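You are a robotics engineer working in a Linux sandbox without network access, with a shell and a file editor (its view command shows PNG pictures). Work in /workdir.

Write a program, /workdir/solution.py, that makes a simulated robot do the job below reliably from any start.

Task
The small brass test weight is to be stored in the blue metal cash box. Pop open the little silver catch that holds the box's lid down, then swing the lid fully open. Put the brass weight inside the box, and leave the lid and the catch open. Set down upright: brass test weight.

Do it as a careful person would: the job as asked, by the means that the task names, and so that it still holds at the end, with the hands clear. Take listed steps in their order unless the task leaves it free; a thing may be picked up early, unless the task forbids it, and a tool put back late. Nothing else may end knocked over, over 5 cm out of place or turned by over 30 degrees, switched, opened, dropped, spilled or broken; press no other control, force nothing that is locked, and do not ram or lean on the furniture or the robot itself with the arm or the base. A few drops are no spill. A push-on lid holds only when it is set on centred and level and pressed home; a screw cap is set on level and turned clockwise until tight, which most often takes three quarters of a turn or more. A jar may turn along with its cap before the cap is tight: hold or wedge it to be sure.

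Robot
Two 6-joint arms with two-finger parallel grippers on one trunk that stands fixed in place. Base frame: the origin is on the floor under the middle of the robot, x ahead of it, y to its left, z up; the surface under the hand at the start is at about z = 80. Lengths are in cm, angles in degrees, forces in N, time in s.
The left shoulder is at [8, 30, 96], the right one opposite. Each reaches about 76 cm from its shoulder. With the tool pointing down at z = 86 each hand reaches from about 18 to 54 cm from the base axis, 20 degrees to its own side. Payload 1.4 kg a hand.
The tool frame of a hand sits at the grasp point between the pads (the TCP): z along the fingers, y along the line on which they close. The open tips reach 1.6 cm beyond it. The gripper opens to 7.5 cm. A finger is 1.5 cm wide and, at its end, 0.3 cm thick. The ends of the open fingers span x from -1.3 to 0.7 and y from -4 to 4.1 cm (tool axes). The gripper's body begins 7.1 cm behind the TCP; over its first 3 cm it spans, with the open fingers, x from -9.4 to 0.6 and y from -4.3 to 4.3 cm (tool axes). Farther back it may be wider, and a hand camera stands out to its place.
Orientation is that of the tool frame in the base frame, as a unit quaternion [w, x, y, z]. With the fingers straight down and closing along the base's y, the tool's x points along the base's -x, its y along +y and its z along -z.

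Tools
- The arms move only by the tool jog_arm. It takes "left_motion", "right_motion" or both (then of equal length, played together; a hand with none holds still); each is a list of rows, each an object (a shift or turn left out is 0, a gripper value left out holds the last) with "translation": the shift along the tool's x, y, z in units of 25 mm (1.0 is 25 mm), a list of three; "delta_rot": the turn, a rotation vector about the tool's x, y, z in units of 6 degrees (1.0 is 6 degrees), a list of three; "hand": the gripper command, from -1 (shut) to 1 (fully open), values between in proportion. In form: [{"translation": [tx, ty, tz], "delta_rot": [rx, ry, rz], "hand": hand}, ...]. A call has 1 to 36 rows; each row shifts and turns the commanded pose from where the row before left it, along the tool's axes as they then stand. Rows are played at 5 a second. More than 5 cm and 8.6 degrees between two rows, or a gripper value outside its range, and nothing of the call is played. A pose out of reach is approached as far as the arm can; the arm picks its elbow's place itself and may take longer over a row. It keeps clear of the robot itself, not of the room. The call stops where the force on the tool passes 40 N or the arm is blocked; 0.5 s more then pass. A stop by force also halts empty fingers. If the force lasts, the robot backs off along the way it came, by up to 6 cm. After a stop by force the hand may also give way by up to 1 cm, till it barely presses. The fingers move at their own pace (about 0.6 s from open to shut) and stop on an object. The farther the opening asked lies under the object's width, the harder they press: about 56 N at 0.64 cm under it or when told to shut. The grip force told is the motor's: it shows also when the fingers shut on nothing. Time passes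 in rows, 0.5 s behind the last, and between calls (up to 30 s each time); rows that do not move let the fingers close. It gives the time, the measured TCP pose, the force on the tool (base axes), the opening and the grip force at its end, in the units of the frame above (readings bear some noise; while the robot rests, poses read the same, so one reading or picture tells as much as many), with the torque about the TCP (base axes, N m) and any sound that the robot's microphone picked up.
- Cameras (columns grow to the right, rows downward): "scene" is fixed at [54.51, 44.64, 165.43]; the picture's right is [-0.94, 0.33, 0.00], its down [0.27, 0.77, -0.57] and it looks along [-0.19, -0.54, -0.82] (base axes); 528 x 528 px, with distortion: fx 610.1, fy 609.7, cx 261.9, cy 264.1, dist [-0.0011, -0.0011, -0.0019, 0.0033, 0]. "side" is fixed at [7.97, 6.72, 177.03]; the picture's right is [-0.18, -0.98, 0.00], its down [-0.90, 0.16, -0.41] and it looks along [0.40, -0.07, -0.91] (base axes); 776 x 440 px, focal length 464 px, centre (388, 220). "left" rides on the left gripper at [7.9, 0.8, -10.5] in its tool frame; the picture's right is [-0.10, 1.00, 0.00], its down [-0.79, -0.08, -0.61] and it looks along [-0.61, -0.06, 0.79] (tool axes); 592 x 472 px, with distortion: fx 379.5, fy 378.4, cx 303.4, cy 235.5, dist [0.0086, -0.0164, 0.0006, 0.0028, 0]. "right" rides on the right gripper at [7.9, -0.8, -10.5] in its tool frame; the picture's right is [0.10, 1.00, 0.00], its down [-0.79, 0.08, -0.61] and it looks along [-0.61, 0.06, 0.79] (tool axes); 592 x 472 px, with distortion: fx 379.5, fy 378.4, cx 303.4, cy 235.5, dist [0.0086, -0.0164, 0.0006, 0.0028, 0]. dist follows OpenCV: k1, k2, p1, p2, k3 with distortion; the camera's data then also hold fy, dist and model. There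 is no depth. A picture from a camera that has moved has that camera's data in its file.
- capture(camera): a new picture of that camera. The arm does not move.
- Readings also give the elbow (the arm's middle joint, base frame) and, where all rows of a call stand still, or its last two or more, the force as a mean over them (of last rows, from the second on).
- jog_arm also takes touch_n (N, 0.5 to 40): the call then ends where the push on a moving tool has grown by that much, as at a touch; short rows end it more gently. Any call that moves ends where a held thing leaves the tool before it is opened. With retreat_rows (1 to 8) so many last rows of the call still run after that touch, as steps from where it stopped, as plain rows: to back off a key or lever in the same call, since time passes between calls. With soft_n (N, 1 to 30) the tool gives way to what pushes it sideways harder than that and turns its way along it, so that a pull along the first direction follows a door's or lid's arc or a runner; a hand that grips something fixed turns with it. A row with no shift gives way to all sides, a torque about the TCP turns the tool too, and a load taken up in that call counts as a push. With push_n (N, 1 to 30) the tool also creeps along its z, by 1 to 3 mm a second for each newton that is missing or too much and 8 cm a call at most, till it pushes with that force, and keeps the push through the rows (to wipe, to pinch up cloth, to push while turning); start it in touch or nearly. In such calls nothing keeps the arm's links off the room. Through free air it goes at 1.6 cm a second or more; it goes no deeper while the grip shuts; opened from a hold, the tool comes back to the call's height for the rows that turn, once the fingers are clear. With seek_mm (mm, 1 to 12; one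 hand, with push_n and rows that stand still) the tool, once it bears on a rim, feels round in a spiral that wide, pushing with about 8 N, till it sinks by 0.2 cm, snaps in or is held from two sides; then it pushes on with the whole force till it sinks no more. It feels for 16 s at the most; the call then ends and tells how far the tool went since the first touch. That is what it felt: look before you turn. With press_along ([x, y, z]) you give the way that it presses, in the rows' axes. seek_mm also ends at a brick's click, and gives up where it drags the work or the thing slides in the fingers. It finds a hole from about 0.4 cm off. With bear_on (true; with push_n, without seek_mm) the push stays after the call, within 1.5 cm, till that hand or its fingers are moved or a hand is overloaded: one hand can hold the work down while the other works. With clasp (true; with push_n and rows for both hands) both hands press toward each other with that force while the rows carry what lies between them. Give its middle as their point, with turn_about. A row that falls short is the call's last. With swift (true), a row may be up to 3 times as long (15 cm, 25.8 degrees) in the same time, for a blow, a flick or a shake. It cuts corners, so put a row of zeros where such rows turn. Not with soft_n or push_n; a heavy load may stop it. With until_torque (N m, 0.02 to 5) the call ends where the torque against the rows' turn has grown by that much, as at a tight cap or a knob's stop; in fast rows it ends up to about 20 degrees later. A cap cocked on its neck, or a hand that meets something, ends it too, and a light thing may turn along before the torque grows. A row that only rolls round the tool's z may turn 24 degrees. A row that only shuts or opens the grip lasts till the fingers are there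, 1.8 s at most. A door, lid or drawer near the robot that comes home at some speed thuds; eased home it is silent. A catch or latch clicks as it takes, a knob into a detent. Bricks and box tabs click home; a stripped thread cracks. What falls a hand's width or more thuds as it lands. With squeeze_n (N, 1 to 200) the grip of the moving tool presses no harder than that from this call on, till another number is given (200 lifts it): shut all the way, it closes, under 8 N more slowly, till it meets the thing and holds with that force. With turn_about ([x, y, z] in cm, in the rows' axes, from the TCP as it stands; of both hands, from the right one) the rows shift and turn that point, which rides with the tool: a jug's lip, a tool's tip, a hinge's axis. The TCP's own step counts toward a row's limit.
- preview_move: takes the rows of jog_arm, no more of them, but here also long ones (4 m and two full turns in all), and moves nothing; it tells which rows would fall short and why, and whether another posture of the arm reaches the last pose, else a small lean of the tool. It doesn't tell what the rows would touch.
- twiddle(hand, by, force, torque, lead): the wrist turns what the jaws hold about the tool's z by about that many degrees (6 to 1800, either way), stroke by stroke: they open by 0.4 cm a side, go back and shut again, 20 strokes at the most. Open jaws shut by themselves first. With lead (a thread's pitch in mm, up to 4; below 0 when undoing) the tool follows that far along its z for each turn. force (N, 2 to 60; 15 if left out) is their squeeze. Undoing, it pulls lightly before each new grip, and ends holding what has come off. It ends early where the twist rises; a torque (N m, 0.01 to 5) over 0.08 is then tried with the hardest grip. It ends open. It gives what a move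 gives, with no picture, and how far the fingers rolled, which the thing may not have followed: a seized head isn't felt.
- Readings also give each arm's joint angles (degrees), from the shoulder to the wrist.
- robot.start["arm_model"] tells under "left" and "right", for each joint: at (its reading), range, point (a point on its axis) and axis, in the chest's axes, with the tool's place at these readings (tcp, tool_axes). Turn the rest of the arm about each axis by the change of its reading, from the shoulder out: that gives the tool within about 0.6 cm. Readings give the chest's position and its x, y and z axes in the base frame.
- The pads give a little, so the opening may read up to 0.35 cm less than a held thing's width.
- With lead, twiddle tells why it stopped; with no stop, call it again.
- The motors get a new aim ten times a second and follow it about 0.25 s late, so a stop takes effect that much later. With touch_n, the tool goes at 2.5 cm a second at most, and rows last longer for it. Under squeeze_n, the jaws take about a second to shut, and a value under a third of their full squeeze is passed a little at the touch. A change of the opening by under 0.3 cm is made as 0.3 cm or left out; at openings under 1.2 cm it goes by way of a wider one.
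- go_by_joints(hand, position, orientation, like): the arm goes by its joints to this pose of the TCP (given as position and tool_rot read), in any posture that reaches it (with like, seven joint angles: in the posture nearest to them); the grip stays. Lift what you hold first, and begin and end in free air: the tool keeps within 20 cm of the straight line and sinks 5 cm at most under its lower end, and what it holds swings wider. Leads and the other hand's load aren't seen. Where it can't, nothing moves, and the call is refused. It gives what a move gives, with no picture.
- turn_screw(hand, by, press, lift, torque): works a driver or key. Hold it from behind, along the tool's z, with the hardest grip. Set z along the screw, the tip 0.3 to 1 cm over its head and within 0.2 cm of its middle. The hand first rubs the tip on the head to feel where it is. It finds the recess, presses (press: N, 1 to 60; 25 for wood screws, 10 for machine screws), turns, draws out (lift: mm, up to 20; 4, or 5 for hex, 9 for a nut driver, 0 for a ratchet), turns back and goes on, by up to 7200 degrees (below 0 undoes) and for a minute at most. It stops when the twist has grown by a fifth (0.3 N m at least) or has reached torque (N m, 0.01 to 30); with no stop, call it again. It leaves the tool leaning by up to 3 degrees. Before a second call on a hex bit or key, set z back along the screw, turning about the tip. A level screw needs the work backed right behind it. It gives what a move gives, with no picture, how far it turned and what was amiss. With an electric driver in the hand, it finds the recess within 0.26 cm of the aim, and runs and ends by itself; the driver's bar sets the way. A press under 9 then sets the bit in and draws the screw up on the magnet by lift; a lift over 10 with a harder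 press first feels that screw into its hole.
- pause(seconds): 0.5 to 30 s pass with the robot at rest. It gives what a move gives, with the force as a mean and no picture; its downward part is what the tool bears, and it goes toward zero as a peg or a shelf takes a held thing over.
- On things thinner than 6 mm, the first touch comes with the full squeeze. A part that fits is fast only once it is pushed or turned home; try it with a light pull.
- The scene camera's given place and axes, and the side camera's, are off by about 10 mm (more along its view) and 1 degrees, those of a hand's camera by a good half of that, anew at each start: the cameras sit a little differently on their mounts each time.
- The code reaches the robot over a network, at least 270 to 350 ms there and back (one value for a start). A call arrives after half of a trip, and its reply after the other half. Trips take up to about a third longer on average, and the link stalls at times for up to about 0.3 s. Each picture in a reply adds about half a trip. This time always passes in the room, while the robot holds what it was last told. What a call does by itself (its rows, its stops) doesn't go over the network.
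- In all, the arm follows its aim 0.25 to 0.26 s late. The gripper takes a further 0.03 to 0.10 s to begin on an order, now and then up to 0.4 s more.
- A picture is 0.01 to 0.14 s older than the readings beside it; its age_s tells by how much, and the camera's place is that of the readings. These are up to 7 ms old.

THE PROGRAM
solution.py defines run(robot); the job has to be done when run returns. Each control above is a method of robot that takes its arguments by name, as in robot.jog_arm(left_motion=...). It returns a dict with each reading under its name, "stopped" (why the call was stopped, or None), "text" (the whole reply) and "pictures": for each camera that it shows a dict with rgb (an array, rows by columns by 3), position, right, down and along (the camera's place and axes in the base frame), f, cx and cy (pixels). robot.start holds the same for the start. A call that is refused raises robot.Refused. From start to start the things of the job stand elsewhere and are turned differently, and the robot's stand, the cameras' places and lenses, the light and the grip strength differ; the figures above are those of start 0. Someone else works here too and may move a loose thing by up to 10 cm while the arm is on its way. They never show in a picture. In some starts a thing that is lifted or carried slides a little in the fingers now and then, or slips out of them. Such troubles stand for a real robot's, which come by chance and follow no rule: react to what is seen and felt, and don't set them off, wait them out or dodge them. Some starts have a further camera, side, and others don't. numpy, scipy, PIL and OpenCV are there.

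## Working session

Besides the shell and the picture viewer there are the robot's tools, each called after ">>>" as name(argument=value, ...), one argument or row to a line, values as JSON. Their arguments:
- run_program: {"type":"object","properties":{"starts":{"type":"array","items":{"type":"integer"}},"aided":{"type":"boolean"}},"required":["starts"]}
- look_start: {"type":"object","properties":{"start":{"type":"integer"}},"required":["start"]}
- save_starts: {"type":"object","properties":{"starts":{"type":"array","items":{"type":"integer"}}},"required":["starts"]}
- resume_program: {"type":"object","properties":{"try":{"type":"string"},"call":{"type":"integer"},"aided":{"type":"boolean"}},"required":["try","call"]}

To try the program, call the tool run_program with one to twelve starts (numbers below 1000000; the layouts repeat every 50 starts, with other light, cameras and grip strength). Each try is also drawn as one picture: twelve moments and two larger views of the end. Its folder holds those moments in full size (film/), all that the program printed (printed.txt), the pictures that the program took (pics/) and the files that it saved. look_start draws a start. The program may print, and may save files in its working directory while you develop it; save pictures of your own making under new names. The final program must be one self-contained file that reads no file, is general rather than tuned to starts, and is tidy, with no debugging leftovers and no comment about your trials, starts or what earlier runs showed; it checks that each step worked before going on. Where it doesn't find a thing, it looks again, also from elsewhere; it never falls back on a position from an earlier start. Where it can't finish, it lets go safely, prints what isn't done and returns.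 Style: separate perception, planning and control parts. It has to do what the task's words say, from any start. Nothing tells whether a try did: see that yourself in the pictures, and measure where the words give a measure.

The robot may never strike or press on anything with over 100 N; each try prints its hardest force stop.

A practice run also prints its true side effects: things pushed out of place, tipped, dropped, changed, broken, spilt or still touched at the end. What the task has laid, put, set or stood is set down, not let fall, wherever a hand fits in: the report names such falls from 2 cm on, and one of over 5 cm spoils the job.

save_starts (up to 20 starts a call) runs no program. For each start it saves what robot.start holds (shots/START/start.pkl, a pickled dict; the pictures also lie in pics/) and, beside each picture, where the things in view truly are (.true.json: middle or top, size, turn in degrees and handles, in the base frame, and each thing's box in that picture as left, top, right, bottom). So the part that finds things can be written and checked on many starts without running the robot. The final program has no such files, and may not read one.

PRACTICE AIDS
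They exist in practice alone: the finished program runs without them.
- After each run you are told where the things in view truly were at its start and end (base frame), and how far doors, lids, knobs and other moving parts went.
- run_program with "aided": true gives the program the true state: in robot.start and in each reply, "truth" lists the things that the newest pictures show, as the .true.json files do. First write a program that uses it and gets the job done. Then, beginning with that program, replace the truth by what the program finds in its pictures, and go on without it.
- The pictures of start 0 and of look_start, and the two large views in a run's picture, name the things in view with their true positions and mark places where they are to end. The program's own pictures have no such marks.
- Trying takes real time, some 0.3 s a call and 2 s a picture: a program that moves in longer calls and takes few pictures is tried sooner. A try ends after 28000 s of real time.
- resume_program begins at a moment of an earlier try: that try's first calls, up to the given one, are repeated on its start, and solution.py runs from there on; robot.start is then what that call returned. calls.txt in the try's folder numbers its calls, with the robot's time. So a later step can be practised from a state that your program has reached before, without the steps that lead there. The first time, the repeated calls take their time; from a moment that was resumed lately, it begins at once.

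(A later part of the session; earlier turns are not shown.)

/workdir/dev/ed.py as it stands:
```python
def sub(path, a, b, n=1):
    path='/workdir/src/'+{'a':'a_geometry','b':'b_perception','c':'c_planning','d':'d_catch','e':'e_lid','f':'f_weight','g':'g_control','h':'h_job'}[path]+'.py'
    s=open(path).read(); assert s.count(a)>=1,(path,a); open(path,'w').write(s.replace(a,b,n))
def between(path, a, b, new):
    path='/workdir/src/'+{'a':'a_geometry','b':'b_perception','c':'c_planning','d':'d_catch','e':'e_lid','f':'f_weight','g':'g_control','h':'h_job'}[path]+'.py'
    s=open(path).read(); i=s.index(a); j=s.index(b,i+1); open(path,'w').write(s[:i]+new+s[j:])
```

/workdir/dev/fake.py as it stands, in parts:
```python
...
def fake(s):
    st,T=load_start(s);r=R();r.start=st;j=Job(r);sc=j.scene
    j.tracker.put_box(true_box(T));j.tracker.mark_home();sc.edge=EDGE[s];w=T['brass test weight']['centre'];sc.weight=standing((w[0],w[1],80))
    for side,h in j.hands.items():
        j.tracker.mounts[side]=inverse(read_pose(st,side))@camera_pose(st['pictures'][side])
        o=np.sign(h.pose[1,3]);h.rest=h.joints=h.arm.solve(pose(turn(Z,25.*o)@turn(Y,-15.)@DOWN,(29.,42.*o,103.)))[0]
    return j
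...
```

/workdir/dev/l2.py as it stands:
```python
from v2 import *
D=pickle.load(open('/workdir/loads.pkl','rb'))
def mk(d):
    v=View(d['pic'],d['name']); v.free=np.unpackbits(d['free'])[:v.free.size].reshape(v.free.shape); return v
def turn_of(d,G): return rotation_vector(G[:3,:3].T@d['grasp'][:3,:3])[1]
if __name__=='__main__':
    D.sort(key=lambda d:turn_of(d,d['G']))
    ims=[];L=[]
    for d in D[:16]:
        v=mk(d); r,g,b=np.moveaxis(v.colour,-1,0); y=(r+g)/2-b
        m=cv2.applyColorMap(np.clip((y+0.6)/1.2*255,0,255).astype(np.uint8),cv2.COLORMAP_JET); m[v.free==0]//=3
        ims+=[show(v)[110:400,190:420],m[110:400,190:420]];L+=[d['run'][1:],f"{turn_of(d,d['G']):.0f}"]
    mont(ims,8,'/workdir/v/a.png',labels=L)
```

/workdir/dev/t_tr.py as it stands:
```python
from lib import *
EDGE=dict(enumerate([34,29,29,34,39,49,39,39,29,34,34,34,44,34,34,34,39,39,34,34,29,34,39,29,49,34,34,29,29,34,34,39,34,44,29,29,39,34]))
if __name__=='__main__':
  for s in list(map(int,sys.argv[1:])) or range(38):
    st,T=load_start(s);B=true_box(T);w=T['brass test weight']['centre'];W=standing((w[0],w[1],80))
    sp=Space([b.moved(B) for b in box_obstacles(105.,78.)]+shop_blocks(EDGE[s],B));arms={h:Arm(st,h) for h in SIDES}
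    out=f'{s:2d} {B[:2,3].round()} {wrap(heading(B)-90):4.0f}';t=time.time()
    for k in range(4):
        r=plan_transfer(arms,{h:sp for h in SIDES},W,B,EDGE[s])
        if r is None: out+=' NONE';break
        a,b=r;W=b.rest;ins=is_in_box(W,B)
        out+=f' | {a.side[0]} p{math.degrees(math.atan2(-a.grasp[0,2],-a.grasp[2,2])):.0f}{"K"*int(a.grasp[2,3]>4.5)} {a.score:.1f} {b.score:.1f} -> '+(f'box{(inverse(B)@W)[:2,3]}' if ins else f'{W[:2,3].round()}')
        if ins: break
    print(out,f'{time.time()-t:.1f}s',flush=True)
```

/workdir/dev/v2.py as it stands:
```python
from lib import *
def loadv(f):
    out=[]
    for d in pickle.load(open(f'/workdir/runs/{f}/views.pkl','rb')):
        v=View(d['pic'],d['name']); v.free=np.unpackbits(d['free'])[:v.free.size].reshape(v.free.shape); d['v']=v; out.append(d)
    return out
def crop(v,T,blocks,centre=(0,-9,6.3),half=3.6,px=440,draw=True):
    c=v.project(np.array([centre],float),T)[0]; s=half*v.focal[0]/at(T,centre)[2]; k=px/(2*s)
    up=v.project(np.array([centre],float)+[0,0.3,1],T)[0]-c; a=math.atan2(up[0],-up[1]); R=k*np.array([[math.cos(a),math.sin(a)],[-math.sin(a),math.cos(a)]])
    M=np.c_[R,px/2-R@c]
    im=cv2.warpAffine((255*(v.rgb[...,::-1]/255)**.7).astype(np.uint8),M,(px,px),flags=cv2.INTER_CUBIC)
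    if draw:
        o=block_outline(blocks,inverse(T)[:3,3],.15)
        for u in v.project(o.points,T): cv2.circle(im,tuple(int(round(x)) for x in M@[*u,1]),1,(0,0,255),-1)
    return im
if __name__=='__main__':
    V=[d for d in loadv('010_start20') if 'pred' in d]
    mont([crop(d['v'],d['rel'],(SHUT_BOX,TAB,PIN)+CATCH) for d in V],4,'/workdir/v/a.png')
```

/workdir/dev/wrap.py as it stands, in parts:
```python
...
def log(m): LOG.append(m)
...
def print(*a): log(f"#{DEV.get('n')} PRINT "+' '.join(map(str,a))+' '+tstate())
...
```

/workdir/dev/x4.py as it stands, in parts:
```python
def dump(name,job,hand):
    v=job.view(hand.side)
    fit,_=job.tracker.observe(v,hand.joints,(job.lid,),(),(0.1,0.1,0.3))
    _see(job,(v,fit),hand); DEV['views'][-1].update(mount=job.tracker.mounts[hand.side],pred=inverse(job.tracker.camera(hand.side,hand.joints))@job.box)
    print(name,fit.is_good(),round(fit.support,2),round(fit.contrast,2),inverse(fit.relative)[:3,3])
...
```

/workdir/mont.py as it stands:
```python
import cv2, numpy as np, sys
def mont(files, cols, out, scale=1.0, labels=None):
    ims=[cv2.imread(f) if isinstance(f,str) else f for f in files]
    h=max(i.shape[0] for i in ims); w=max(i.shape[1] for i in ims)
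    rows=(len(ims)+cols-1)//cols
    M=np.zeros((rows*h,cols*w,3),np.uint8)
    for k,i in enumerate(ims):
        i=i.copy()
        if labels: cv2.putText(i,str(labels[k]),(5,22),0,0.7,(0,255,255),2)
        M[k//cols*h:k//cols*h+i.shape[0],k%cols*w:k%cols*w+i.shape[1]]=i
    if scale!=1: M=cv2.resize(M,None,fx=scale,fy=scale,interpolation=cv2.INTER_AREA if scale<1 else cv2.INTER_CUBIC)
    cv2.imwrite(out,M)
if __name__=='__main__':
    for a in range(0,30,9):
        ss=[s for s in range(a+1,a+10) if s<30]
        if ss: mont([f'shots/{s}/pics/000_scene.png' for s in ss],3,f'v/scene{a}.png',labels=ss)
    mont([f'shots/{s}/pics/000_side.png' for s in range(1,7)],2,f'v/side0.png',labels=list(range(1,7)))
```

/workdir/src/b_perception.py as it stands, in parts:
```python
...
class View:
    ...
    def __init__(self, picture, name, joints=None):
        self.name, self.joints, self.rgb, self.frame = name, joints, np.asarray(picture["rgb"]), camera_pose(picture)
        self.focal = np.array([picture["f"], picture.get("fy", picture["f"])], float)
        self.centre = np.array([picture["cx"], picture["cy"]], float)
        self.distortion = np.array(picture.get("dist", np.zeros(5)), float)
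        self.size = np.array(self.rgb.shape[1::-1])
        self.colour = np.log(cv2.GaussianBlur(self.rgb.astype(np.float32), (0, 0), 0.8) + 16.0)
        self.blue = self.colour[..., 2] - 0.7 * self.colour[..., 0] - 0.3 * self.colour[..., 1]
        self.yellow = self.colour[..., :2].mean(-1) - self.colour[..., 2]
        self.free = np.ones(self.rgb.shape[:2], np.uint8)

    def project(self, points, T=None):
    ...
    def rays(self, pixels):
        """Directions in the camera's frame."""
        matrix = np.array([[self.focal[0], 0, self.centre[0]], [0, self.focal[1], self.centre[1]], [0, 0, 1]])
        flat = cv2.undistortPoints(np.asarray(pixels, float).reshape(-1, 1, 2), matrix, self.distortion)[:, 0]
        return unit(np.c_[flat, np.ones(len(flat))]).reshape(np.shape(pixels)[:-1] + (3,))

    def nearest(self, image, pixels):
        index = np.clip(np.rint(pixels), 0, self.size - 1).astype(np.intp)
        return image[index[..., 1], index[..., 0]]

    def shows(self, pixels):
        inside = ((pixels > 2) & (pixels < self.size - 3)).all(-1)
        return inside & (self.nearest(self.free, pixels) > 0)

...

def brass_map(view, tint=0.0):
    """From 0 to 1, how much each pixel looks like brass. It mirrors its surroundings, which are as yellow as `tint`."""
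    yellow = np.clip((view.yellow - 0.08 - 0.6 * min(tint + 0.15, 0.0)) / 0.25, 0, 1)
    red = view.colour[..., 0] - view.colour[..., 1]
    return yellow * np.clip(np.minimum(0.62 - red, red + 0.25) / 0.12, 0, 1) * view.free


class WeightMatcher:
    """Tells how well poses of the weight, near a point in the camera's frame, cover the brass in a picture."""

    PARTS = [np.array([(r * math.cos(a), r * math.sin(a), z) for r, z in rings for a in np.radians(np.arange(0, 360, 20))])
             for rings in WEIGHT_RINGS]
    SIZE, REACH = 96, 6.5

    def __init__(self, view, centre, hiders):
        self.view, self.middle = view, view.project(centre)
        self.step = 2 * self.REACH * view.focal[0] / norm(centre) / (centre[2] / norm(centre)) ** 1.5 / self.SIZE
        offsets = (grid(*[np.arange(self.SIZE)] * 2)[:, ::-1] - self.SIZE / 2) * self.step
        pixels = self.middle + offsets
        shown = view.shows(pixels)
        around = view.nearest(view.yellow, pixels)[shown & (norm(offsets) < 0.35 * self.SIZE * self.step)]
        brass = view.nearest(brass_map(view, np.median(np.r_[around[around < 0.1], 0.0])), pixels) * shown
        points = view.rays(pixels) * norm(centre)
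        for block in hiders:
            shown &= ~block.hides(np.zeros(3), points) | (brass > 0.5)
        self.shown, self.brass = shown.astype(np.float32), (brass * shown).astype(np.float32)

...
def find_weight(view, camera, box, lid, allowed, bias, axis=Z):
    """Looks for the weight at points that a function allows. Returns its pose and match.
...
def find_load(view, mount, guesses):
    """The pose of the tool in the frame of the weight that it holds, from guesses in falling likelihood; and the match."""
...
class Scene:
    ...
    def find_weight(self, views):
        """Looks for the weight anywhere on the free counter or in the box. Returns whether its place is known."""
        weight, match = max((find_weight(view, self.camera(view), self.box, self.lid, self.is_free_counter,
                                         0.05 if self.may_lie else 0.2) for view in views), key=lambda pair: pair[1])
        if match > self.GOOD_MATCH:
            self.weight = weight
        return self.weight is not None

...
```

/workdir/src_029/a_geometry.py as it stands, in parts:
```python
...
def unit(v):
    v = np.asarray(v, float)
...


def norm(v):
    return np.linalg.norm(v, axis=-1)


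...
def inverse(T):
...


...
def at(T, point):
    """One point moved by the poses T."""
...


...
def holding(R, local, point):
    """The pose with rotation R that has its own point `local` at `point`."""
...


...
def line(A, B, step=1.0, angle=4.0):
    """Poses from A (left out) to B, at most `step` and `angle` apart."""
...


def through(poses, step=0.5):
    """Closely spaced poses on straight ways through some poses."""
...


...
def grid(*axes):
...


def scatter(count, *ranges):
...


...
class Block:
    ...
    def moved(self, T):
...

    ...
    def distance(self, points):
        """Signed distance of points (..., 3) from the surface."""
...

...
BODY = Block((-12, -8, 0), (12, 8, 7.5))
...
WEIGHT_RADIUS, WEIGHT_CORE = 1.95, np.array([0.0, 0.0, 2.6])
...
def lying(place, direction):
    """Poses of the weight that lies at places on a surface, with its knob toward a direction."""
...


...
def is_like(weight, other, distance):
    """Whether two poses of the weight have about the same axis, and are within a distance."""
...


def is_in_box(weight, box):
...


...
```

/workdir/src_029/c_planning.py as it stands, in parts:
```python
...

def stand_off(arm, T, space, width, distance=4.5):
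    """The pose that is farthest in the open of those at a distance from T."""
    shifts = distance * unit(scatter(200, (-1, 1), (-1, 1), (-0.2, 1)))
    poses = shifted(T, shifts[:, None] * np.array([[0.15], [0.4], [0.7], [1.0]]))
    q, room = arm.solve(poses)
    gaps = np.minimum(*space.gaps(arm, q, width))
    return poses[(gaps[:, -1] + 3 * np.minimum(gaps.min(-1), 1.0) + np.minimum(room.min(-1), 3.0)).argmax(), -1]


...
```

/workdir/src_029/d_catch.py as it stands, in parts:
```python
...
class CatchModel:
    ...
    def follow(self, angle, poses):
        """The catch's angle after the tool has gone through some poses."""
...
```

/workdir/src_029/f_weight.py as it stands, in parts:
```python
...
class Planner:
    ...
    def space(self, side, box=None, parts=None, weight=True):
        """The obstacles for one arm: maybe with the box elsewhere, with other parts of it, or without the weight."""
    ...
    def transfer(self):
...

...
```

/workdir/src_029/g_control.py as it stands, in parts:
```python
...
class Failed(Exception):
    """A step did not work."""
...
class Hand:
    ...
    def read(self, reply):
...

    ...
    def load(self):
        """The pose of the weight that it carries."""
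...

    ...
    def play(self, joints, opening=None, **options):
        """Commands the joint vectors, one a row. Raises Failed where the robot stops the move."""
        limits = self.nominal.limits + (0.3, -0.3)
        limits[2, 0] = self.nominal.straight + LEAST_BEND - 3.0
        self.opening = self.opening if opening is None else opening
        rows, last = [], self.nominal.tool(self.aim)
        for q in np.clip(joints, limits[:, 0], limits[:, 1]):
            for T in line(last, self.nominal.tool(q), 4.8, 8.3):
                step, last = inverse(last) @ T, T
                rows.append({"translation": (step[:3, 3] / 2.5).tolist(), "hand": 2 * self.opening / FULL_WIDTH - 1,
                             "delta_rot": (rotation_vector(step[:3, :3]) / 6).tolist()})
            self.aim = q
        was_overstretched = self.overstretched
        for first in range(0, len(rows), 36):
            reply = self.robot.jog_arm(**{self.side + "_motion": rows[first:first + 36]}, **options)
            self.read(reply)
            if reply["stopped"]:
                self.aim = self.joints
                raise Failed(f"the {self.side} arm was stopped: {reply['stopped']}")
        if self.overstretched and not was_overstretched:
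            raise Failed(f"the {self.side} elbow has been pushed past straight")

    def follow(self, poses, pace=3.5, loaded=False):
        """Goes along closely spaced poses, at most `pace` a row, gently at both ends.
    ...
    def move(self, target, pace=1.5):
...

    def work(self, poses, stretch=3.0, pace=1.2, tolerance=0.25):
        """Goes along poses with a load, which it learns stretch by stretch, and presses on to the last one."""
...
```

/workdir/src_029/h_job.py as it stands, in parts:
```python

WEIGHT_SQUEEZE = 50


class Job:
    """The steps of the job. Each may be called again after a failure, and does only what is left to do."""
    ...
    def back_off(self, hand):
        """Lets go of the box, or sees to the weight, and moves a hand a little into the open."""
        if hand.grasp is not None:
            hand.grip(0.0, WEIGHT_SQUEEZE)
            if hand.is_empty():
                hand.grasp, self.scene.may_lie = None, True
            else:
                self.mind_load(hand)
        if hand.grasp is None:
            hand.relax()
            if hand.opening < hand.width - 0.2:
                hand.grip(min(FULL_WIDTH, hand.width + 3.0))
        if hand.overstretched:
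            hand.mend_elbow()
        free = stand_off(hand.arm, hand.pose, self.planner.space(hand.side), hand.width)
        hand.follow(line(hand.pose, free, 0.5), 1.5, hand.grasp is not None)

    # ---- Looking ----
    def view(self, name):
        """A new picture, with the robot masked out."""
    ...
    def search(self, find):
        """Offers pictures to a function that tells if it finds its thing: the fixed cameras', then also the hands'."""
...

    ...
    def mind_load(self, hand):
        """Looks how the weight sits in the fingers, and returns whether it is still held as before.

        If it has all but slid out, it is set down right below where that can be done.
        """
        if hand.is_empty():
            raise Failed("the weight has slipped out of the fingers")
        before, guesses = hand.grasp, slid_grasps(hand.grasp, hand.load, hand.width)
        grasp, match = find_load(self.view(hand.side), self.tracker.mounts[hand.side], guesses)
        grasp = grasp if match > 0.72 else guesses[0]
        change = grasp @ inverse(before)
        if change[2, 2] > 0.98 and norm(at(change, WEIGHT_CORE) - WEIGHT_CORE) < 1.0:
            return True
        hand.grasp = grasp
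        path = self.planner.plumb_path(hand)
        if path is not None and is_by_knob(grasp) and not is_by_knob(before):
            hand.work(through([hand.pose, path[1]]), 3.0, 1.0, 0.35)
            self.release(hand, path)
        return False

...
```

```bash
cd /workdir/dev && cat > l4.py <<'EOF'
from l2 import *
import lib
MODE={}
def init(self, view, centre, hiders):
    self.view, self.middle = view, view.project(centre)
    self.step = 2 * self.REACH * view.focal[0] / norm(centre) / (centre[2] / norm(centre)) ** 1.5 / self.SIZE
    offsets = (grid(*[np.arange(self.SIZE)] * 2)[:, ::-1] - self.SIZE / 2) * self.step
    pixels = self.middle + offsets
    shown = view.shows(pixels)
    y=view.nearest(view.yellow,pixels); red=view.nearest(view.colour[...,0],pixels); blue=view.nearest(view.colour[...,2],pixels)
    ar=shown&(norm(offsets) < 0.35 * self.SIZE * self.step)&(y<0.1)
    tint=np.median(np.r_[y[ar],0]); b0=view.nearest(brass_map(view),pixels)*shown; b1=view.nearest(brass_map(view,tint if MODE['tint'] is None else MODE['tint']),pixels)*shown
    if MODE['dark']==1: b1=np.where(blue<np.median(np.r_[blue[ar],9]),b1,b0)
    if MODE['dark']==2: b1=np.where(blue<np.median(np.r_[blue[b0>.5],9])+0.25,b1,b0)
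    b=b0+MODE['k']*(b1-b0)
    self.shown,self.brass=(shown*(b+1-b1)).astype(np.float32),b.astype(np.float32)
WeightMatcher.__init__=init
skip={('025_start70',n) for n in (126,127,132,136)}|{('029_start113',n) for n in (174,179,186,189)}|{('027_start63',n) for n in (135,138)}
V=[(d,mk(d)) for d in D if norm(at(inverse(d['G']),WEIGHT_CORE)-at(inverse(d['grasp']),WEIGHT_CORE))<1.6 and (d['run'],d['n']) not in skip]
for tint,dark,k in ((0,0,1),(None,0,1),(None,1,1),(None,2,1),(None,0,0),(None,2,0.5),(-0.5,2,1),(-0.5,2,0.5),(-0.5,1,1),(-0.6,2,1)):
    MODE.update(tint=tint,dark=dark,k=k);rows=[]
    for d,v in V:
        G,m=find_load(v,d['mount'],d['grasp'][None]); rows.append((m,turn_of(d,G),norm(at(inverse(G),WEIGHT_CORE)-at(inverse(d['grasp']),WEIGHT_CORE))))
    A=np.array(rows);o=np.argsort(-abs(A[:,1]))[:4]
    print(tint,dark,k,np.sqrt((A**2).mean(0)),np.sort(A[:,0])[:4],[(V[i][0]['run'][1:],V[i][0]['n'],round(A[i,1])) for i in o],np.sort(A[:,2])[-4:])
EOF
time python3 l4.py
```

```text
0 0 1 [0.94 4.96 0.41] [0.77 0.78 0.79 0.8 ] [('25_start70', 131, -30), ('27_start63', 134, -17), ('29_start113', 173, -17), ('29_start113', 185, -13)] [0.75 0.93 0.97 1.15]
None 0 1 [0.93 3.87 0.45] [0.73 0.75 0.77 0.78] [('25_start70', 131, -23), ('29_start120', 168, 10), ('24_start23', 154, -10), ('26_start58', 221, -9)] [0.87 1.02 1.14 1.2 ]
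None 1 1 [0.94 3.75 0.42] [0.75 0.77 0.78 0.79] [('25_start70', 131, -24), ('29_start120', 168, 10), ('24_start35', 131, -9), ('25_start85', 205, 8)] [0.75 0.87 1.   1.14]
None 2 1 [0.94 4.35 0.41] [0.77 0.78 0.79 0.8 ] [('25_start70', 131, -29), ('27_start63', 134, -14), ('25_start73', 172, -10), ('29_start113', 173, -9)] [0.75 0.87 0.98 1.15]
None 0 0 [0.95 4.09 0.41] [0.77 0.78 0.79 0.8 ] [('25_start70', 131, -27), ('27_start63', 134, -13), ('29_start113', 173, -8), ('29_start112', 219, -8)] [0.75 0.91 1.12 1.15]
None 2 0.5 [0.94 4.49 0.4 ] [0.77 0.78 0.79 0.8 ] [('25_start70', 131, -29), ('27_start63', 134, -16), ('29_start113', 173, -11), ('25_start73', 172, -10)] [0.75 0.87 1.02 1.15]
-0.5 2 1 [0.93 4.47 0.42] [0.69 0.79 0.8  0.81] [('25_start70', 131, -29), ('27_start63', 134, -14), ('29_start113', 173, -11), ('25_start73', 172, -10)] [0.76 0.98 1.09 1.15]
-0.5 2 0.5 [0.94 4.62 0.41] [0.73 0.79 0.81 0.81] [('25_start70', 131, -29), ('27_start63', 134, -16), ('29_start113', 173, -11), ('25_start73', 172, -11)] [0.73 0.99 1.15 1.19]
-0.5 1 1 [0.91 3.79 0.46] [0.6  0.7  0.72 0.74] [('25_start70', 131, -25), ('26_start63', 198, 9), ('29_start131', 263, -8), ('29_start131', 267, -8)] [0.82 0.82 0.85 0.98]
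-0.6 2 1 [0.92 4.39 0.42] [0.65 0.78 0.78 0.79] [('25_start70', 131, -29), ('27_start63', 134, -14), ('29_start113', 173, -10), ('25_start73', 172, -10)] [0.78 0.86 0.99 1.15]
real	0m37.059s
user	0m36.021s
sys	0m0.714s
```

```bash
cd /workdir/dev && python3 - <<'EOF'
from ed import *
between('b','def brass_map(view, tint=0.0):','class WeightMatcher','''def brass_map(view, around=None):
    """From 0 to 1, how much each pixel looks like brass.

    Where the pixels `around` it are blue, brass that mirrors them is darker than they are, and hardly yellow.
    """
    red, green, blue = np.moveaxis(view.colour, -1, 0)
    yellow = (red + green) / 2 - blue
    if around is not None:
        behind = around[view.nearest(yellow, around) < 0.1]
        tint, light = (np.median(np.r_[view.nearest(image, behind), 0.0]) for image in (yellow, blue))
        yellow = yellow - 0.6 * min(tint + 0.15, 0.0) * (blue < light)
    hue = np.clip(np.minimum(0.62 - (red - green), red - green + 0.25) / 0.12, 0, 1)
    return np.clip((yellow - 0.08) / 0.25, 0, 1) * hue * view.free


''')
sub('b','''        self.yellow = self.colour[..., :2].mean(-1) - self.colour[..., 2]
''','')
between('b','        around = view.nearest(view.yellow','        points = view.rays(pixels) * norm(centre)','''        around = pixels[shown & (norm(offsets) < 0.35 * self.SIZE * self.step)]
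        brass = view.nearest(brass_map(view, around), pixels) * shown
''')
EOF
cat > l5.py <<'EOF'
from l2 import *
import lib
new=lib.brass_map
def old(view,around=None): return new(view)
rows=[]
for f in sorted(glob.glob('/workdir/runs/02[4-9]_*/views.pkl')):
    for d in pickle.load(open(f,'rb')):
        if d.get('kind')!='weight' or d['W'] is None: continue
        v=mk(d);c=at(d['W'],WEIGHT_CORE);res=[]
        for fn in (old,new):
            lib.brass_map=fn
            res.append(find_weight(v,d['camera'],d['box'],d['lid'],lambda p:norm(p-c)<8,0.1))
        t=d['truth'].get('brass test weight',{})
        rows.append((f.split('/')[-2],d['n'],d['name'],t.get('tilt'),is_in_box(d['W'],d['box']),res))
pickle.dump(rows,open('/tmp/l5.pkl','wb'))
print(len(rows))
for r in rows:
    (a,ma),(b,mb)=r[5]
    if a is None or b is None:
        if (a is None)!=(b is None): print(r[:5],ma,mb)
        continue
    if not is_like(a,b,0.6) or abs(ma-mb)>0.06: print(r[:5],f"{ma:.2f} {mb:.2f} up {a[2,2]:.0f} {b[2,2]:.0f}",at(a,WEIGHT_CORE),at(b,WEIGHT_CORE))
EOF
time python3 l5.py
```

```text
530
('024_start20', 147, 'left', 0, np.True_) 0.86 0.93 up 1 1 [42.95 -1.6  82.62] [42.81 -1.52 82.85]
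('024_start32', 113, 'left', 0, np.False_) 0.91 0.90 up 1 1 [52.83 27.62 81.42] [53.01 28.49 81.8 ]
('024_start32', 232, 'right', 0, np.True_) 0.90 0.96 up 1 1 [50.36 -5.55 82.1 ] [50.07 -5.69 82.34]
('024_start34', 229, 'right', 0, np.True_) 0.84 0.94 up 1 1 [47.75 -9.89 82.37] [ 47.93 -10.24  82.2 ]
('024_start37', 160, 'scene', 0, np.True_) 0.79 0.91 up 1 1 [54.2  -1.3  82.57] [53.86 -1.78 82.98]
('025_start52', 184, 'left', 0, np.True_) 0.87 0.94 up 1 1 [40.43 -8.9  82.36] [40.53 -8.93 82.35]
('025_start78', 161, 'scene', 0, np.True_) 0.85 0.93 up 1 1 [38.01 -7.41 82.81] [38.23 -7.37 82.78]
('025_start78', 165, 'scene', 0, np.True_) 0.85 0.93 up 1 1 [37.85 -7.62 82.64] [38.04 -7.41 82.68]
('025_start85', 190, 'right', 90, np.False_) 0.78 0.77 up 1 1 [35.52  1.97 82.21] [35.36  1.45 83.07]
('026_start55', 196, 'left', 0, np.True_) 0.88 0.95 up 1 1 [57.55 -2.29 82.17] [57.42 -2.25 82.24]
('026_start63', 215, 'left', 0, np.True_) 0.91 0.94 up 1 1 [44.25  3.31 82.69] [43.76  3.31 83.2 ]
('027_start53', 144, 'left', 0, np.True_) 0.79 0.92 up 1 1 [45.32 -3.45 82.11] [44.06 -3.21 82.31]
('027_start63', 188, 'left', 0, np.True_) 0.85 0.93 up 1 1 [42.42  3.63 82.18] [42.2   3.59 82.39]
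('027_start68', 151, 'left', 0, np.True_) 0.84 0.96 up 1 1 [46.81  9.22 82.09] [46.65  9.99 82.5 ]
('027_start75', 205, 'right', 0, np.True_) 0.86 0.95 up 1 1 [ 54.74 -18.67  82.3 ] [ 54.41 -19.15  82.63]
('028_start120', 240, 'right', 0, np.True_) 0.82 0.91 up 1 1 [ 46.   -15.54  82.2 ] [ 45.35 -15.63  82.24]
('029_start112', 324, 'side', 90, np.False_) 0.80 0.90 up 1 0 [ 57.23 -24.96  82.62] [ 57.4  -24.46  81.58]
('029_start112', 328, 'side', 90, np.False_) 0.80 0.90 up 1 0 [ 57.24 -24.97  82.56] [ 57.41 -24.45  81.58]
('029_start112', 332, 'scene', 90, np.False_) 0.81 0.91 up 1 0 [ 57.52 -24.33  82.72] [ 57.35 -24.52  82.07]
('029_start112', 332, 'side', 90, np.False_) 0.80 0.90 up 1 0 [ 57.2  -24.92  82.8 ] [ 57.42 -24.46  81.54]
('029_start112', 336, 'side', 90, np.False_) 0.80 0.90 up 1 0 [ 57.23 -24.99  82.56] [ 57.24 -24.49  81.92]
('029_start112', 340, 'side', 90, np.False_) 0.80 0.90 up 1 0 [ 57.2  -24.93  82.8 ] [ 57.43 -24.48  81.44]
('029_start112', 348, 'scene', 90, np.False_) 0.81 0.91 up 1 0 [ 57.46 -24.42  82.56] [ 57.21 -24.61  81.94]
('029_start112', 348, 'side', 90, np.False_) 0.80 0.90 up 1 0 [ 57.26 -24.9   82.6 ] [ 57.41 -24.5   81.9 ]
('029_start112', 352, 'scene', 90, np.False_) 0.81 0.91 up 1 0 [ 57.5  -24.38  82.6 ] [ 57.15 -24.62  81.9 ]
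('029_start112', 352, 'side', 90, np.False_) 0.80 0.91 up 1 0 [ 57.23 -24.83  82.75] [ 57.4  -24.49  81.9 ]
('029_start112', 356, 'side', 90, np.False_) 0.80 0.90 up 1 0 [ 57.25 -24.98  82.54] [ 57.35 -24.43  81.89]
('029_start112', 360, 'side', 90, np.False_) 0.80 0.90 up 1 0 [ 57.22 -24.95  82.75] [ 57.41 -24.5   81.9 ]
('029_start112', 364, 'side', 90, np.False_) 0.80 0.90 up 1 0 [ 57.24 -24.93  82.65] [ 57.28 -24.47  81.86]
('029_start112', 368, 'scene', 90, np.False_) 0.81 0.91 up 1 0 [ 57.5  -24.35  82.73] [ 57.17 -24.7   81.8 ]
('029_start113', 372, 'right', 0, np.True_) 0.86 0.97 up 1 1 [44.1   3.93 82.08] [44.23  3.08 82.64]
('029_start120', 186, 'left', 0, np.True_) 0.84 0.96 up 1 1 [45.74 -2.32 82.11] [45.27 -2.15 82.4 ]
real	1m5.692s
user	1m4.502s
sys	0m0.897s
```

```bash
cd /workdir && python3 - <<'EOF'
import glob,re,numpy as np
np.set_printoptions(precision=2,suppress=True)
rows=[]
for f in sorted(glob.glob('runs/02[4-9]*/log.txt')):
    L=open(f).read().split('\n')
    for i,l in enumerate(L):
        if ' pick_up ' in l and ' w3.' in l[:70] and i+2<len(L):
            for k in L[i+1:i+4]:
                m=re.search(r'play . tip\[(.*?)\] lag\[(.*?)\]',k)
                if m: rows.append((f[5:-8],l.split()[0],np.array(m.group(1).split(),float),np.array(m.group(2).split(),float),re.search(r'strain\[.*?\]',l).group(0)));break
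rows.sort(key=lambda r:-np.linalg.norm(r[3]))
print(len(rows))
for r in rows[:14]: print(*r)
print(np.sqrt((np.array([r[3] for r in rows])**2).mean(0)))
EOF
```

```text
69
025_start52 #129 [-24.61   1.74   1.9 ] [-0.02  3.    2.38] strain[ 0.08 -1.65 -1.35 -0.62  0.26  0.09]
025_start73 #136 [ 13.96 -17.37   1.37] [-1.17 -2.29  0.83] strain[ 0.13 -1.87 -1.18 -2.32  0.14  0.32]
025_start30 #249 [ 27.96 -12.6    6.69] [ 1.65 -0.86 -1.94] strain[ 0.07 -0.64 -0.89  0.45  4.15  0.08]
024_start34 #167 [-10.49 -19.47   7.  ] [-0.89 -1.51 -1.39] strain[-0.09 -1.76 -0.72 -1.31  3.87 -0.54]
025_start30 #122 [25.78 -8.76  7.5 ] [-0.24  1.55 -1.57] strain[-0.03 -1.38 -1.05 -0.93 -3.72 -0.23]
025_start57 #139 [-27.23   8.21   2.32] [-0.26  1.95  0.57] strain[ 0.05 -1.82 -2.25 -2.19 -0.28  0.06]
024_start32 #130 [-15.72  17.7    7.36] [-1.46 -0.74 -1.23] strain[ 0.03 -1.72 -0.85  0.36 -3.96 -0.1 ]
025_start71 #108 [ 9.15 -0.5  10.9 ] [ 1.28 -0.27 -1.53] strain[ 0.04 -1.93 -1.01  0.16 -0.63 -0.19]
024_start32 #173 [-16.   -20.5    7.99] [ 0.56 -1.85 -0.54] strain[-0.01 -1.6  -2.42 -0.46  3.81 -0.01]
024_start86 #225 [-25.57 -12.58   6.94] [-0.77 -1.38 -1.11] strain[-0.05 -1.79 -0.94 -1.23  4.12  0.09]
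029_start113 #281 [ -5.1  -15.36   6.75] [-0.2   1.75 -0.7 ] strain[ 0.   -1.88 -0.8   1.51  4.03 -0.03]
024_start37 #125 [ 6.97 -1.49 11.08] [-1.24 -1.06 -0.7 ] strain[-0.04 -2.14 -0.69 -1.15 -2.61 -0.13]
024_start86 #182 [ 0.67 22.7   8.1 ] [ 1.44  0.61 -0.65] strain[-0.03 -2.35 -0.76 -1.15  2.52 -0.36]
029_start131 #262 [ 7.62 -0.07 12.53] [-0.15 -0.31  1.52] strain[ 0.09 -2.68 -0.8  -2.77  0.22  0.11]
[0.58 0.78 0.78]
```

```bash
cd /workdir/dev && cat fake.py; ls; cat ../src/d_catch.py
```

```text
from lib import *
from t_tr import EDGE
class R:
    Refused=KeyError
def fake(s):
    st,T=load_start(s);r=R();r.start=st;j=Job(r);sc=j.scene
    j.tracker.put_box(true_box(T));j.tracker.mark_home();sc.edge=EDGE[s];w=T['brass test weight']['centre'];sc.weight=standing((w[0],w[1],80))
    for side,h in j.hands.items():
        j.tracker.mounts[side]=inverse(read_pose(st,side))@camera_pose(st['pictures'][side])
        o=np.sign(h.pose[1,3]);h.rest=h.joints=h.arm.solve(pose(turn(Z,25.*o)@turn(Y,-15.)@DOWN,(29.,42.*o,103.)))[0]
    return j
def mstr(r): return f"{'stay' if r[0] is None else (r[0][:2,3].round(1).tolist(),round(heading(r[0])))} {r[1]}"
if __name__=='__main__':
  for s in map(int,sys.argv[1:]):
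    j=fake(s);sc=j.scene;P=j.planner;t=time.time();out=f'{s}'
    for name,f in (('catch',P.place_for_catch),('lid',P.place_for_lid)):
        for k in range(4):
            t=time.time();r=f();out+=f' | {name} {mstr(r)} {time.time()-t:.0f}s'
            if r[0] is None: break
            d=P.drag(SIDES,r[0]);out+=f' {d.side[0]}w{d.held} {d.score:.1f}';j.tracker.move_box(d.slide())
        sc.catch=78
    out+=f' home {norm(sc.home[:3,3]):.1f} {heading(sc.home):.0f} restore'
    sc.lid=105
    for m in ((2,0,0),(-2,0,0),(0,2,0),(0,-2,0),(0,0,12),(0,0,-12)):
        d=P.drag(SIDES,pose(turn(Z,m[2]),sc.box[:3,:3].T@(m[0],m[1],0)));out+=f' {d.side[0]}{d.score:.1f}' if d else ' none'
    print(out,flush=True)
Ts.pkl
a1.py
a2.py
a3.py
base0.py
c1.py
drop.py
e1.py
e2.py
e3.py
e4.py
e5.py
e6.py
e7.py
ed.py
err.pkl
f1.py
fake.py
feas.py
feas2.py
g1.py
g2.py
g3.py
gt010.pkl
kin.py
knob.py
l1.py
l2.py
l3.py
l4.py
l5.py
lib.py
load1.py
load2.py
mem.py
noside.py
o1.py
o2.py
o3.py
o4.py
o5.py
o6.py
ov.py
ov2.py
p1.py
p2.py
p3.py
p4.py
probe.py
prof.py
rel.pkl
share1.py
stray.py
t1.py
t2.py
t_box.py
t_catch.py
t_lid.py
t_mv.py
t_tr.py
t_trk.py
t_w.py
tab2.py
v1.py
v2.py
v3.py
v4.py
v5.py
v6.py
v7.py
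v8.py
viz.py
w1.py
w2.py
w3.py
wrap.py
x1.py
x2.py
x3.py
x4.py


# ---- The catch ----

class CatchModel:
    """Tells how far fingers that move past the shut box turn its catch."""

    ANGLES = np.linspace(0.0, CATCH_OPEN, 31)
    LOW, CELL, SHAPE = np.array([-5.0, -11.0, 2.6]), 0.1, np.array([72, 36, 66])
    LONGEST_JUMP = 4
    # Of each part, only this range of y counts: a finger that merely grazes a part slides off it.
    SURE_HOLD = ((-8.7, -8.4), (-8.7, -8.5), (-8.7, -8.4), (-10.2, -8.9))

    def __init__(self):
        cells = self.LOW + self.CELL * grid(*[np.arange(n) + 0.5 for n in self.SHAPE])
        self.blocked = np.zeros(len(cells), np.int32)
        for bit, angle in enumerate(self.ANGLES):
            for block, (front, back) in zip(CATCH, self.SURE_HOLD):
                core = (cells[:, 1] > front) & (cells[:, 1] < back)
                self.blocked[core & (block.moved(catch_frame(angle)).distance(cells) < 0)] |= 1 << bit
        self.blocked[np.minimum(SHUT_BOX.distance(cells), PIN.distance(cells)) < 0.04] = (1 << len(self.ANGLES)) - 1

    def push(self, angle, rotations, places):
        """The catch's angle after each of the places (..., steps, 3) of the TCP, and whether the tool gets there."""
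        skin = np.rint(SKIN @ np.swapaxes(rotations, -1, -2) / self.CELL).astype(np.int32)
        places = np.floor((places - self.LOW) / self.CELL).astype(np.int32)
        index = np.full(places.shape[:-2], round(angle / self.ANGLES[1]))
        going, angles, reached = np.ones(index.shape, bool), [], []
        for step in range(places.shape[-2]):
            cell = 0
            for axis, size in enumerate(self.SHAPE):
                cell = cell * int(size) + np.clip(skin[..., axis] + places[..., step, axis, None], 0, int(size) - 1)
            free = (~np.bitwise_or.reduce(self.blocked[cell], -1) & ((1 << len(self.ANGLES)) - 1)) >> index
            jump = np.log2(np.maximum(free & -free, 1)).astype(int)
            going = going & (free > 0) & (jump <= (self.LONGEST_JUMP if step else 0))
            index = index + jump * going
            angles.append(self.ANGLES[index])
            reached.append(going)
        return np.stack(angles, -1), np.stack(reached, -1)

    def follow(self, angle, poses):
        """The catch's angle after the tool has gone through some poses."""
        for T in np.concatenate([line(A, B, 0.15) for A, B in zip(poses, poses[1:])]):
            cells = np.clip((apply(T, SKIN) - self.LOW) / self.CELL, 0, self.SHAPE - 1).astype(int)
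            blocked = self.blocked[np.ravel_multi_index(cells.T, self.SHAPE)]
            blocked = np.bitwise_or.reduce(blocked[blocked != (1 << len(self.ANGLES)) - 1])
            index = round(angle / self.ANGLES[1])
            free = [k for k in range(index, len(self.ANGLES)) if not blocked >> k & 1] + [len(self.ANGLES) - 1]
            if free[0] - index <= self.LONGEST_JUMP:
                angle = self.ANGLES[free[0]]
        return angle


class Stroke:
    """A straight push of the shut fingers on the catch, in the box's frame."""

    def __init__(self, side, start, way, length, angle, score):
        self.side, self.start, self.way, self.length, self.angle, self.score = side, start, way, length, angle, score
        self.hover = shifted(start, -HOVER * way)


HOVER = 1.5
WOBBLES = 0.22 * np.r_[[np.zeros(3)], grid((-1, 1), (-1, 1), (-1, 1))]


def plan_stroke(model, arm, box, angle, space, now, failed=()):
    """The push that turns the catch farthest from this angle, even if the fingers are a little off.

    It keeps away from the strokes that have failed.
    """
    travel, goal = np.arange(-2.1, 4.0, 0.15), CATCH_OPEN if angle > 22 else 40.0

    def strokes(numbers):
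        return holding(box[:3, :3].T @ attitude(numbers), TIP, numbers[:, 3:6]), unit(numbers[:, 6:])

    def outcome(T, way):
        places = T[:, None, None, :3, 3] + WOBBLES[:, None] + travel[:, None] * way[:, None, None]
        angles, reached = model.push(angle, T[:, None, :3, :3], places)
        angles = np.minimum(angles, goal)
        useful = np.where(reached & (angles < angles[..., -1:]), travel + 0.15, travel[0]).max(-1)
        return angles, np.minimum(np.quantile(useful, 0.8, axis=1) + 0.2, travel[-1])

    def judge(numbers):
        T, way = strokes(numbers)
        room = np.minimum(*(arm.solve(box @ shifted(T, s * way))[1] for s in (travel[0] - HOVER, 1.0)))

        def score(chosen):
            angles, end = outcome(T[chosen], way[chosen])
            marks = np.stack([np.full(len(chosen), travel[0] - HOVER), end + 0.5], 1)
            q, ends = arm.solve(box @ shifted(T[chosen, None], marks[..., None] * way[chosen, None]))
            fingers, rest = space.gaps(arm, q, 0.0)
            effort = np.maximum(angles[..., 3:] - angles[..., :-3] - 11.0, 0).sum(-1).mean(-1) / 3
            spread = (angles.std(1) * np.gradient(angles.mean(1), axis=-1)).sum(-1) / (goal - angle + 5)
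            gain = 0.6 * angles[..., -1].mean(-1) + 0.4 * angles[..., -1].min(-1) - goal
            alike = sum(np.exp(-(norm(rotation_vector(T[chosen, :3, :3] @ other.start[:3, :3].T)) / 30) ** 2)
                        for other in failed)
            return ((gain - effort * (0.25 + 0.5 * norm(way[chosen, :2])) - spread) / 4 - 1.5 * alike
                    - 8 * np.maximum(way[chosen, 1] - 0.03, 0)
                    + 2 * reward(np.minimum(ends.min(-1), room[chosen]) - 2, 8.0)
                    + 2 * reward(rest.min(-1) - 0.7, 1.5) + 2 * reward(fingers[:, 0] - 0.5, 1.0)
                    - 0.006 * norm(q[:, 0] - now))
        return reachable_first(room - 2, score, 700)

    random = np.random.default_rng(0)
    turns = scatter(30000, (-75, 75), (-85, 45), (-180, 180))
    pointing = attitude(turns)[:, :, 2] @ box[:3, :3]
    turns, pointing = turns[pointing[:, 1] > -0.6], pointing[pointing[:, 1] > -0.6]
    results = []
    for spot in ((0.7, -8.6, 8.5), (0.4, -9.9, 6.0)):
        spots = at(catch_frame(angle), spot) + 0.35 * random.normal(size=turns.shape)
        slope = np.radians(random.uniform(0.7 * angle - 10, 25 + angle, len(turns)))
        ways = np.c_[-np.cos(slope), np.minimum(pointing[:, 1], 0) * np.sin(slope), -np.sin(slope)]
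        seeds = np.c_[turns, spots, unit(ways) + 0.12 * random.normal(size=turns.shape)]
        results.append(evolve(judge, seeds, np.array([10, 10, 20] + [0.35] * 3 + [0.15] * 3), rounds=8, size=130))
    numbers, score = max(results, key=lambda result: result[1])
    T, way = strokes(numbers[None])
    angles, end = outcome(T, way)
    return Stroke(arm.side, shifted(T[0], travel[0] * way[0]), way[0], end[0] - travel[0], angles[0, :, -1], score)
```

```bash
cd /workdir/dev && python3 - <<'EOF'
from ed import *
sub('c','''def stand_off(arm, T, space, width, distance=4.5):
    """The pose that is farthest in the open of those at a distance from T."""
    shifts = distance * unit(scatter(200, (-1, 1), (-1, 1), (-0.2, 1)))''','''def stand_off(arm, T, space, width, upward=False):
    """The pose that is farthest in the open of those a little way from T, or of those steeply above it."""
    shifts = 4.5 * unit(scatter(200, (-1, 1), (-1, 1), (2, 3) if upward else (-0.2, 1)))''')
sub('h','''        free = stand_off(hand.arm, hand.pose, self.planner.space(hand.side), hand.width)
        hand.follow(line(hand.pose, free, 0.5), 1.5, hand.grasp is not None)
''','''        free = stand_off(hand.arm, hand.pose, self.planner.space(hand.side), hand.width, hand.grasp is not None)
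        if hand.grasp is None:
            hand.move(free)
        else:
            hand.work(through([hand.pose, free]), tolerance=0.5)
''')
sub('g','''        was_overstretched = self.overstretched
''','''        was_overstretched, thud = self.overstretched, False
''')
sub('g','''                raise Failed(f"the {self.side} arm was stopped: {reply['stopped']}")
''','''                raise Failed(f"the {self.side} arm was stopped: {reply['stopped']}")
            thud |= "thud" in reply["text"]
        if thud:
            raise Failed("a thud was heard")
''')
sub('g','''Raises Failed where the robot stops the move."""''','''Raises Failed where the robot stops the move, or something falls."""''')
sub('h','''        change = grasp @ inverse(before)
        if change[2, 2] > 0.98 and norm(at(change, WEIGHT_CORE) - WEIGHT_CORE) < 1.0:
            return True
''','''        if grasp[2, :3] @ before[2, :3] > math.cos(math.radians(HARMLESS_TILT)):
            grasp = holding(before[:3, :3], at(inverse(grasp), WEIGHT_CORE), WEIGHT_CORE)
            if norm((grasp - before)[:3, 3]) < 1.0:
                return True
''')
sub('h','''WEIGHT_SQUEEZE = 50
''','''WEIGHT_SQUEEZE = 50
# Up to this tilt in the fingers, the weight rights itself as it is set down.
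HARMLESS_TILT = 15.0
''')
EOF
cat > ly1.py <<'EOF'
from fake import *
rng=np.random.default_rng(int(sys.argv[1]))
for s in map(int,sys.argv[2:]):
    j=fake(s);sc=j.scene;P=j.planner;sc.lid,sc.catch=105,80;w0=sc.weight[:3,3].copy();out=f'{s} {w0[:2]}'
    for k in range(3):
        while True:
            p=w0+np.r_[rng.uniform(-6,6,2),0]
            if BODY.moved(sc.box).distance(p+2*Z)>3.5 and p[0]>sc.edge+1: break
        d=rng.uniform(0,360);sc.weight=lying(p,d);r=P.transfer()
        out+=f' | {p[:2].round()} {d:.0f} b{BODY.moved(sc.box).distance(p+2*Z):.0f} '+(f'{r[0].score:.1f} {r[1].score:.1f}' if r else 'NONE')
    print(out,flush=True)
EOF
(python3 ly1.py 1 0 2 4 6 8 10 12 14 16 18 > /tmp/a.txt &  python3 ly1.py 2 1 3 5 7 9 11 13 15 17 19 > /tmp/b.txt; wait); cat /tmp/a.txt /tmp/b.txt
```

```text
0 [58.6 17.6] | [59. 23.] 52 b15 -2.5 -0.9 | [64. 15.] 152 b13 NONE | [63. 17.] 198 b13 NONE
2 [54.4 11.5] | [49. 15.] 194 b14 -1.3 -0.9 | [52. 15.] 109 b15 -1.6 -1.5 | [54.  7.] 145 b8 -5.7 -0.3
4 [54.6 33.2] | [51. 30.] 270 b22 -1.5 -2.2 | [52. 33.] 353 b24 -1.2 -1.2 | [60. 36.] 195 b25 -5.7 -0.3
6 [56.3 22.5] | [54. 18.] 349 b7 -2.5 -2.0 | [56. 18.] 224 b4 NONE | [60. 24.] 330 b9 -3.9 -3.4
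8 [37.9  5.9] | [32.  6.] 165 b25 -1.7 -1.6 | [33.  8.] 307 b26 -0.9 -0.9 | [39.  3.] 302 b18 -2.1 -1.6
10 [43.7 28.1] | [44. 28.] 271 b34 -2.2 -1.6 | [39. 32.] 246 b39 -1.5 -1.6 | [47. 24.] 289 b30 -0.7 -0.7
12 [47.3 18.2] | [52. 23.] 316 b16 NONE | [47. 15.] 3 b9 NONE | [49. 21.] 301 b14 NONE
14 [41.9 17.9] | [39. 14.] 230 b17 -1.5 -2.4 | [46. 23.] 54 b24 -0.7 -0.7 | [42. 23.] 152 b25 -0.9 -0.9
16 [46.2 19. ] | [47. 13.] 242 b15 -5.7 -0.3 | [51. 23.] 319 b21 -1.5 -2.2 | [48. 16.] 277 b17 -1.6 -1.3
18 [46.4 28. ] | [43. 32.] 23 b15 -0.9 -0.9 | [50. 24.] 135 b6 -6.1 -0.3 | [44. 30.] 64 b13 -0.9 -0.8
1 [49.  27.2] | [46. 25.] 293 b15 -0.9 -0.8 | [44. 28.] 262 b19 -0.8 -0.8 | [45. 22.] 99 b12 -1.5 -3.2
3 [55.2 31.6] | [57. 32.] 54 b24 -1.8 -1.8 | [54. 34.] 152 b25 -1.2 -1.2 | [57. 37.] 246 b28 -2.1 -2.4
5 [65.7 11.3] | [64.  8.] 125 b4 NONE | [66. 16.] 279 b12 NONE | [64. 16.] 170 b12 -5.7 -0.3
7 [42.8 17.9] | [45. 13.] 38 b16 -0.9 -0.9 | [45. 22.] 232 b25 -1.5 -1.6 | [42. 18.] 214 b22 -2.0 -1.6
9 [39.3 24.2] | [44. 23.] 321 b25 -0.9 -0.9 | [41. 28.] 179 b31 -5.7 -0.5 | [42. 22.] 188 b25 -5.7 -0.5
11 [59.9  8.8] | [56.  4.] 14 b4 NONE | [62.  8.] 323 b6 NONE | [64.  7.] 351 b4 NONE
13 [49.5 38.3] | [51. 41.] 147 b28 -5.7 -0.3 | [46. 34.] 65 b21 -0.9 -0.9 | [51. 34.] 7 b20 -1.2 -1.0
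15 [52.8 30.6] | [57. 26.] 162 b20 -5.7 -0.3 | [53. 32.] 181 b26 -5.7 -0.3 | [58. 34.] 207 b28 -5.7 -0.3
17 [51.9 12.2] | [53. 12.] 347 b12 -1.5 -1.5 | [49. 14.] 200 b16 -5.7 -0.3 | [46. 10.] 334 b14 -1.5 -0.9
19 [44.  22.3] | [47. 16.] 107 b14 -2.0 -1.6 | [38. 26.] 40 b28 -0.8 -0.8 | [39. 28.] 161 b29 -5.7 -0.3
```

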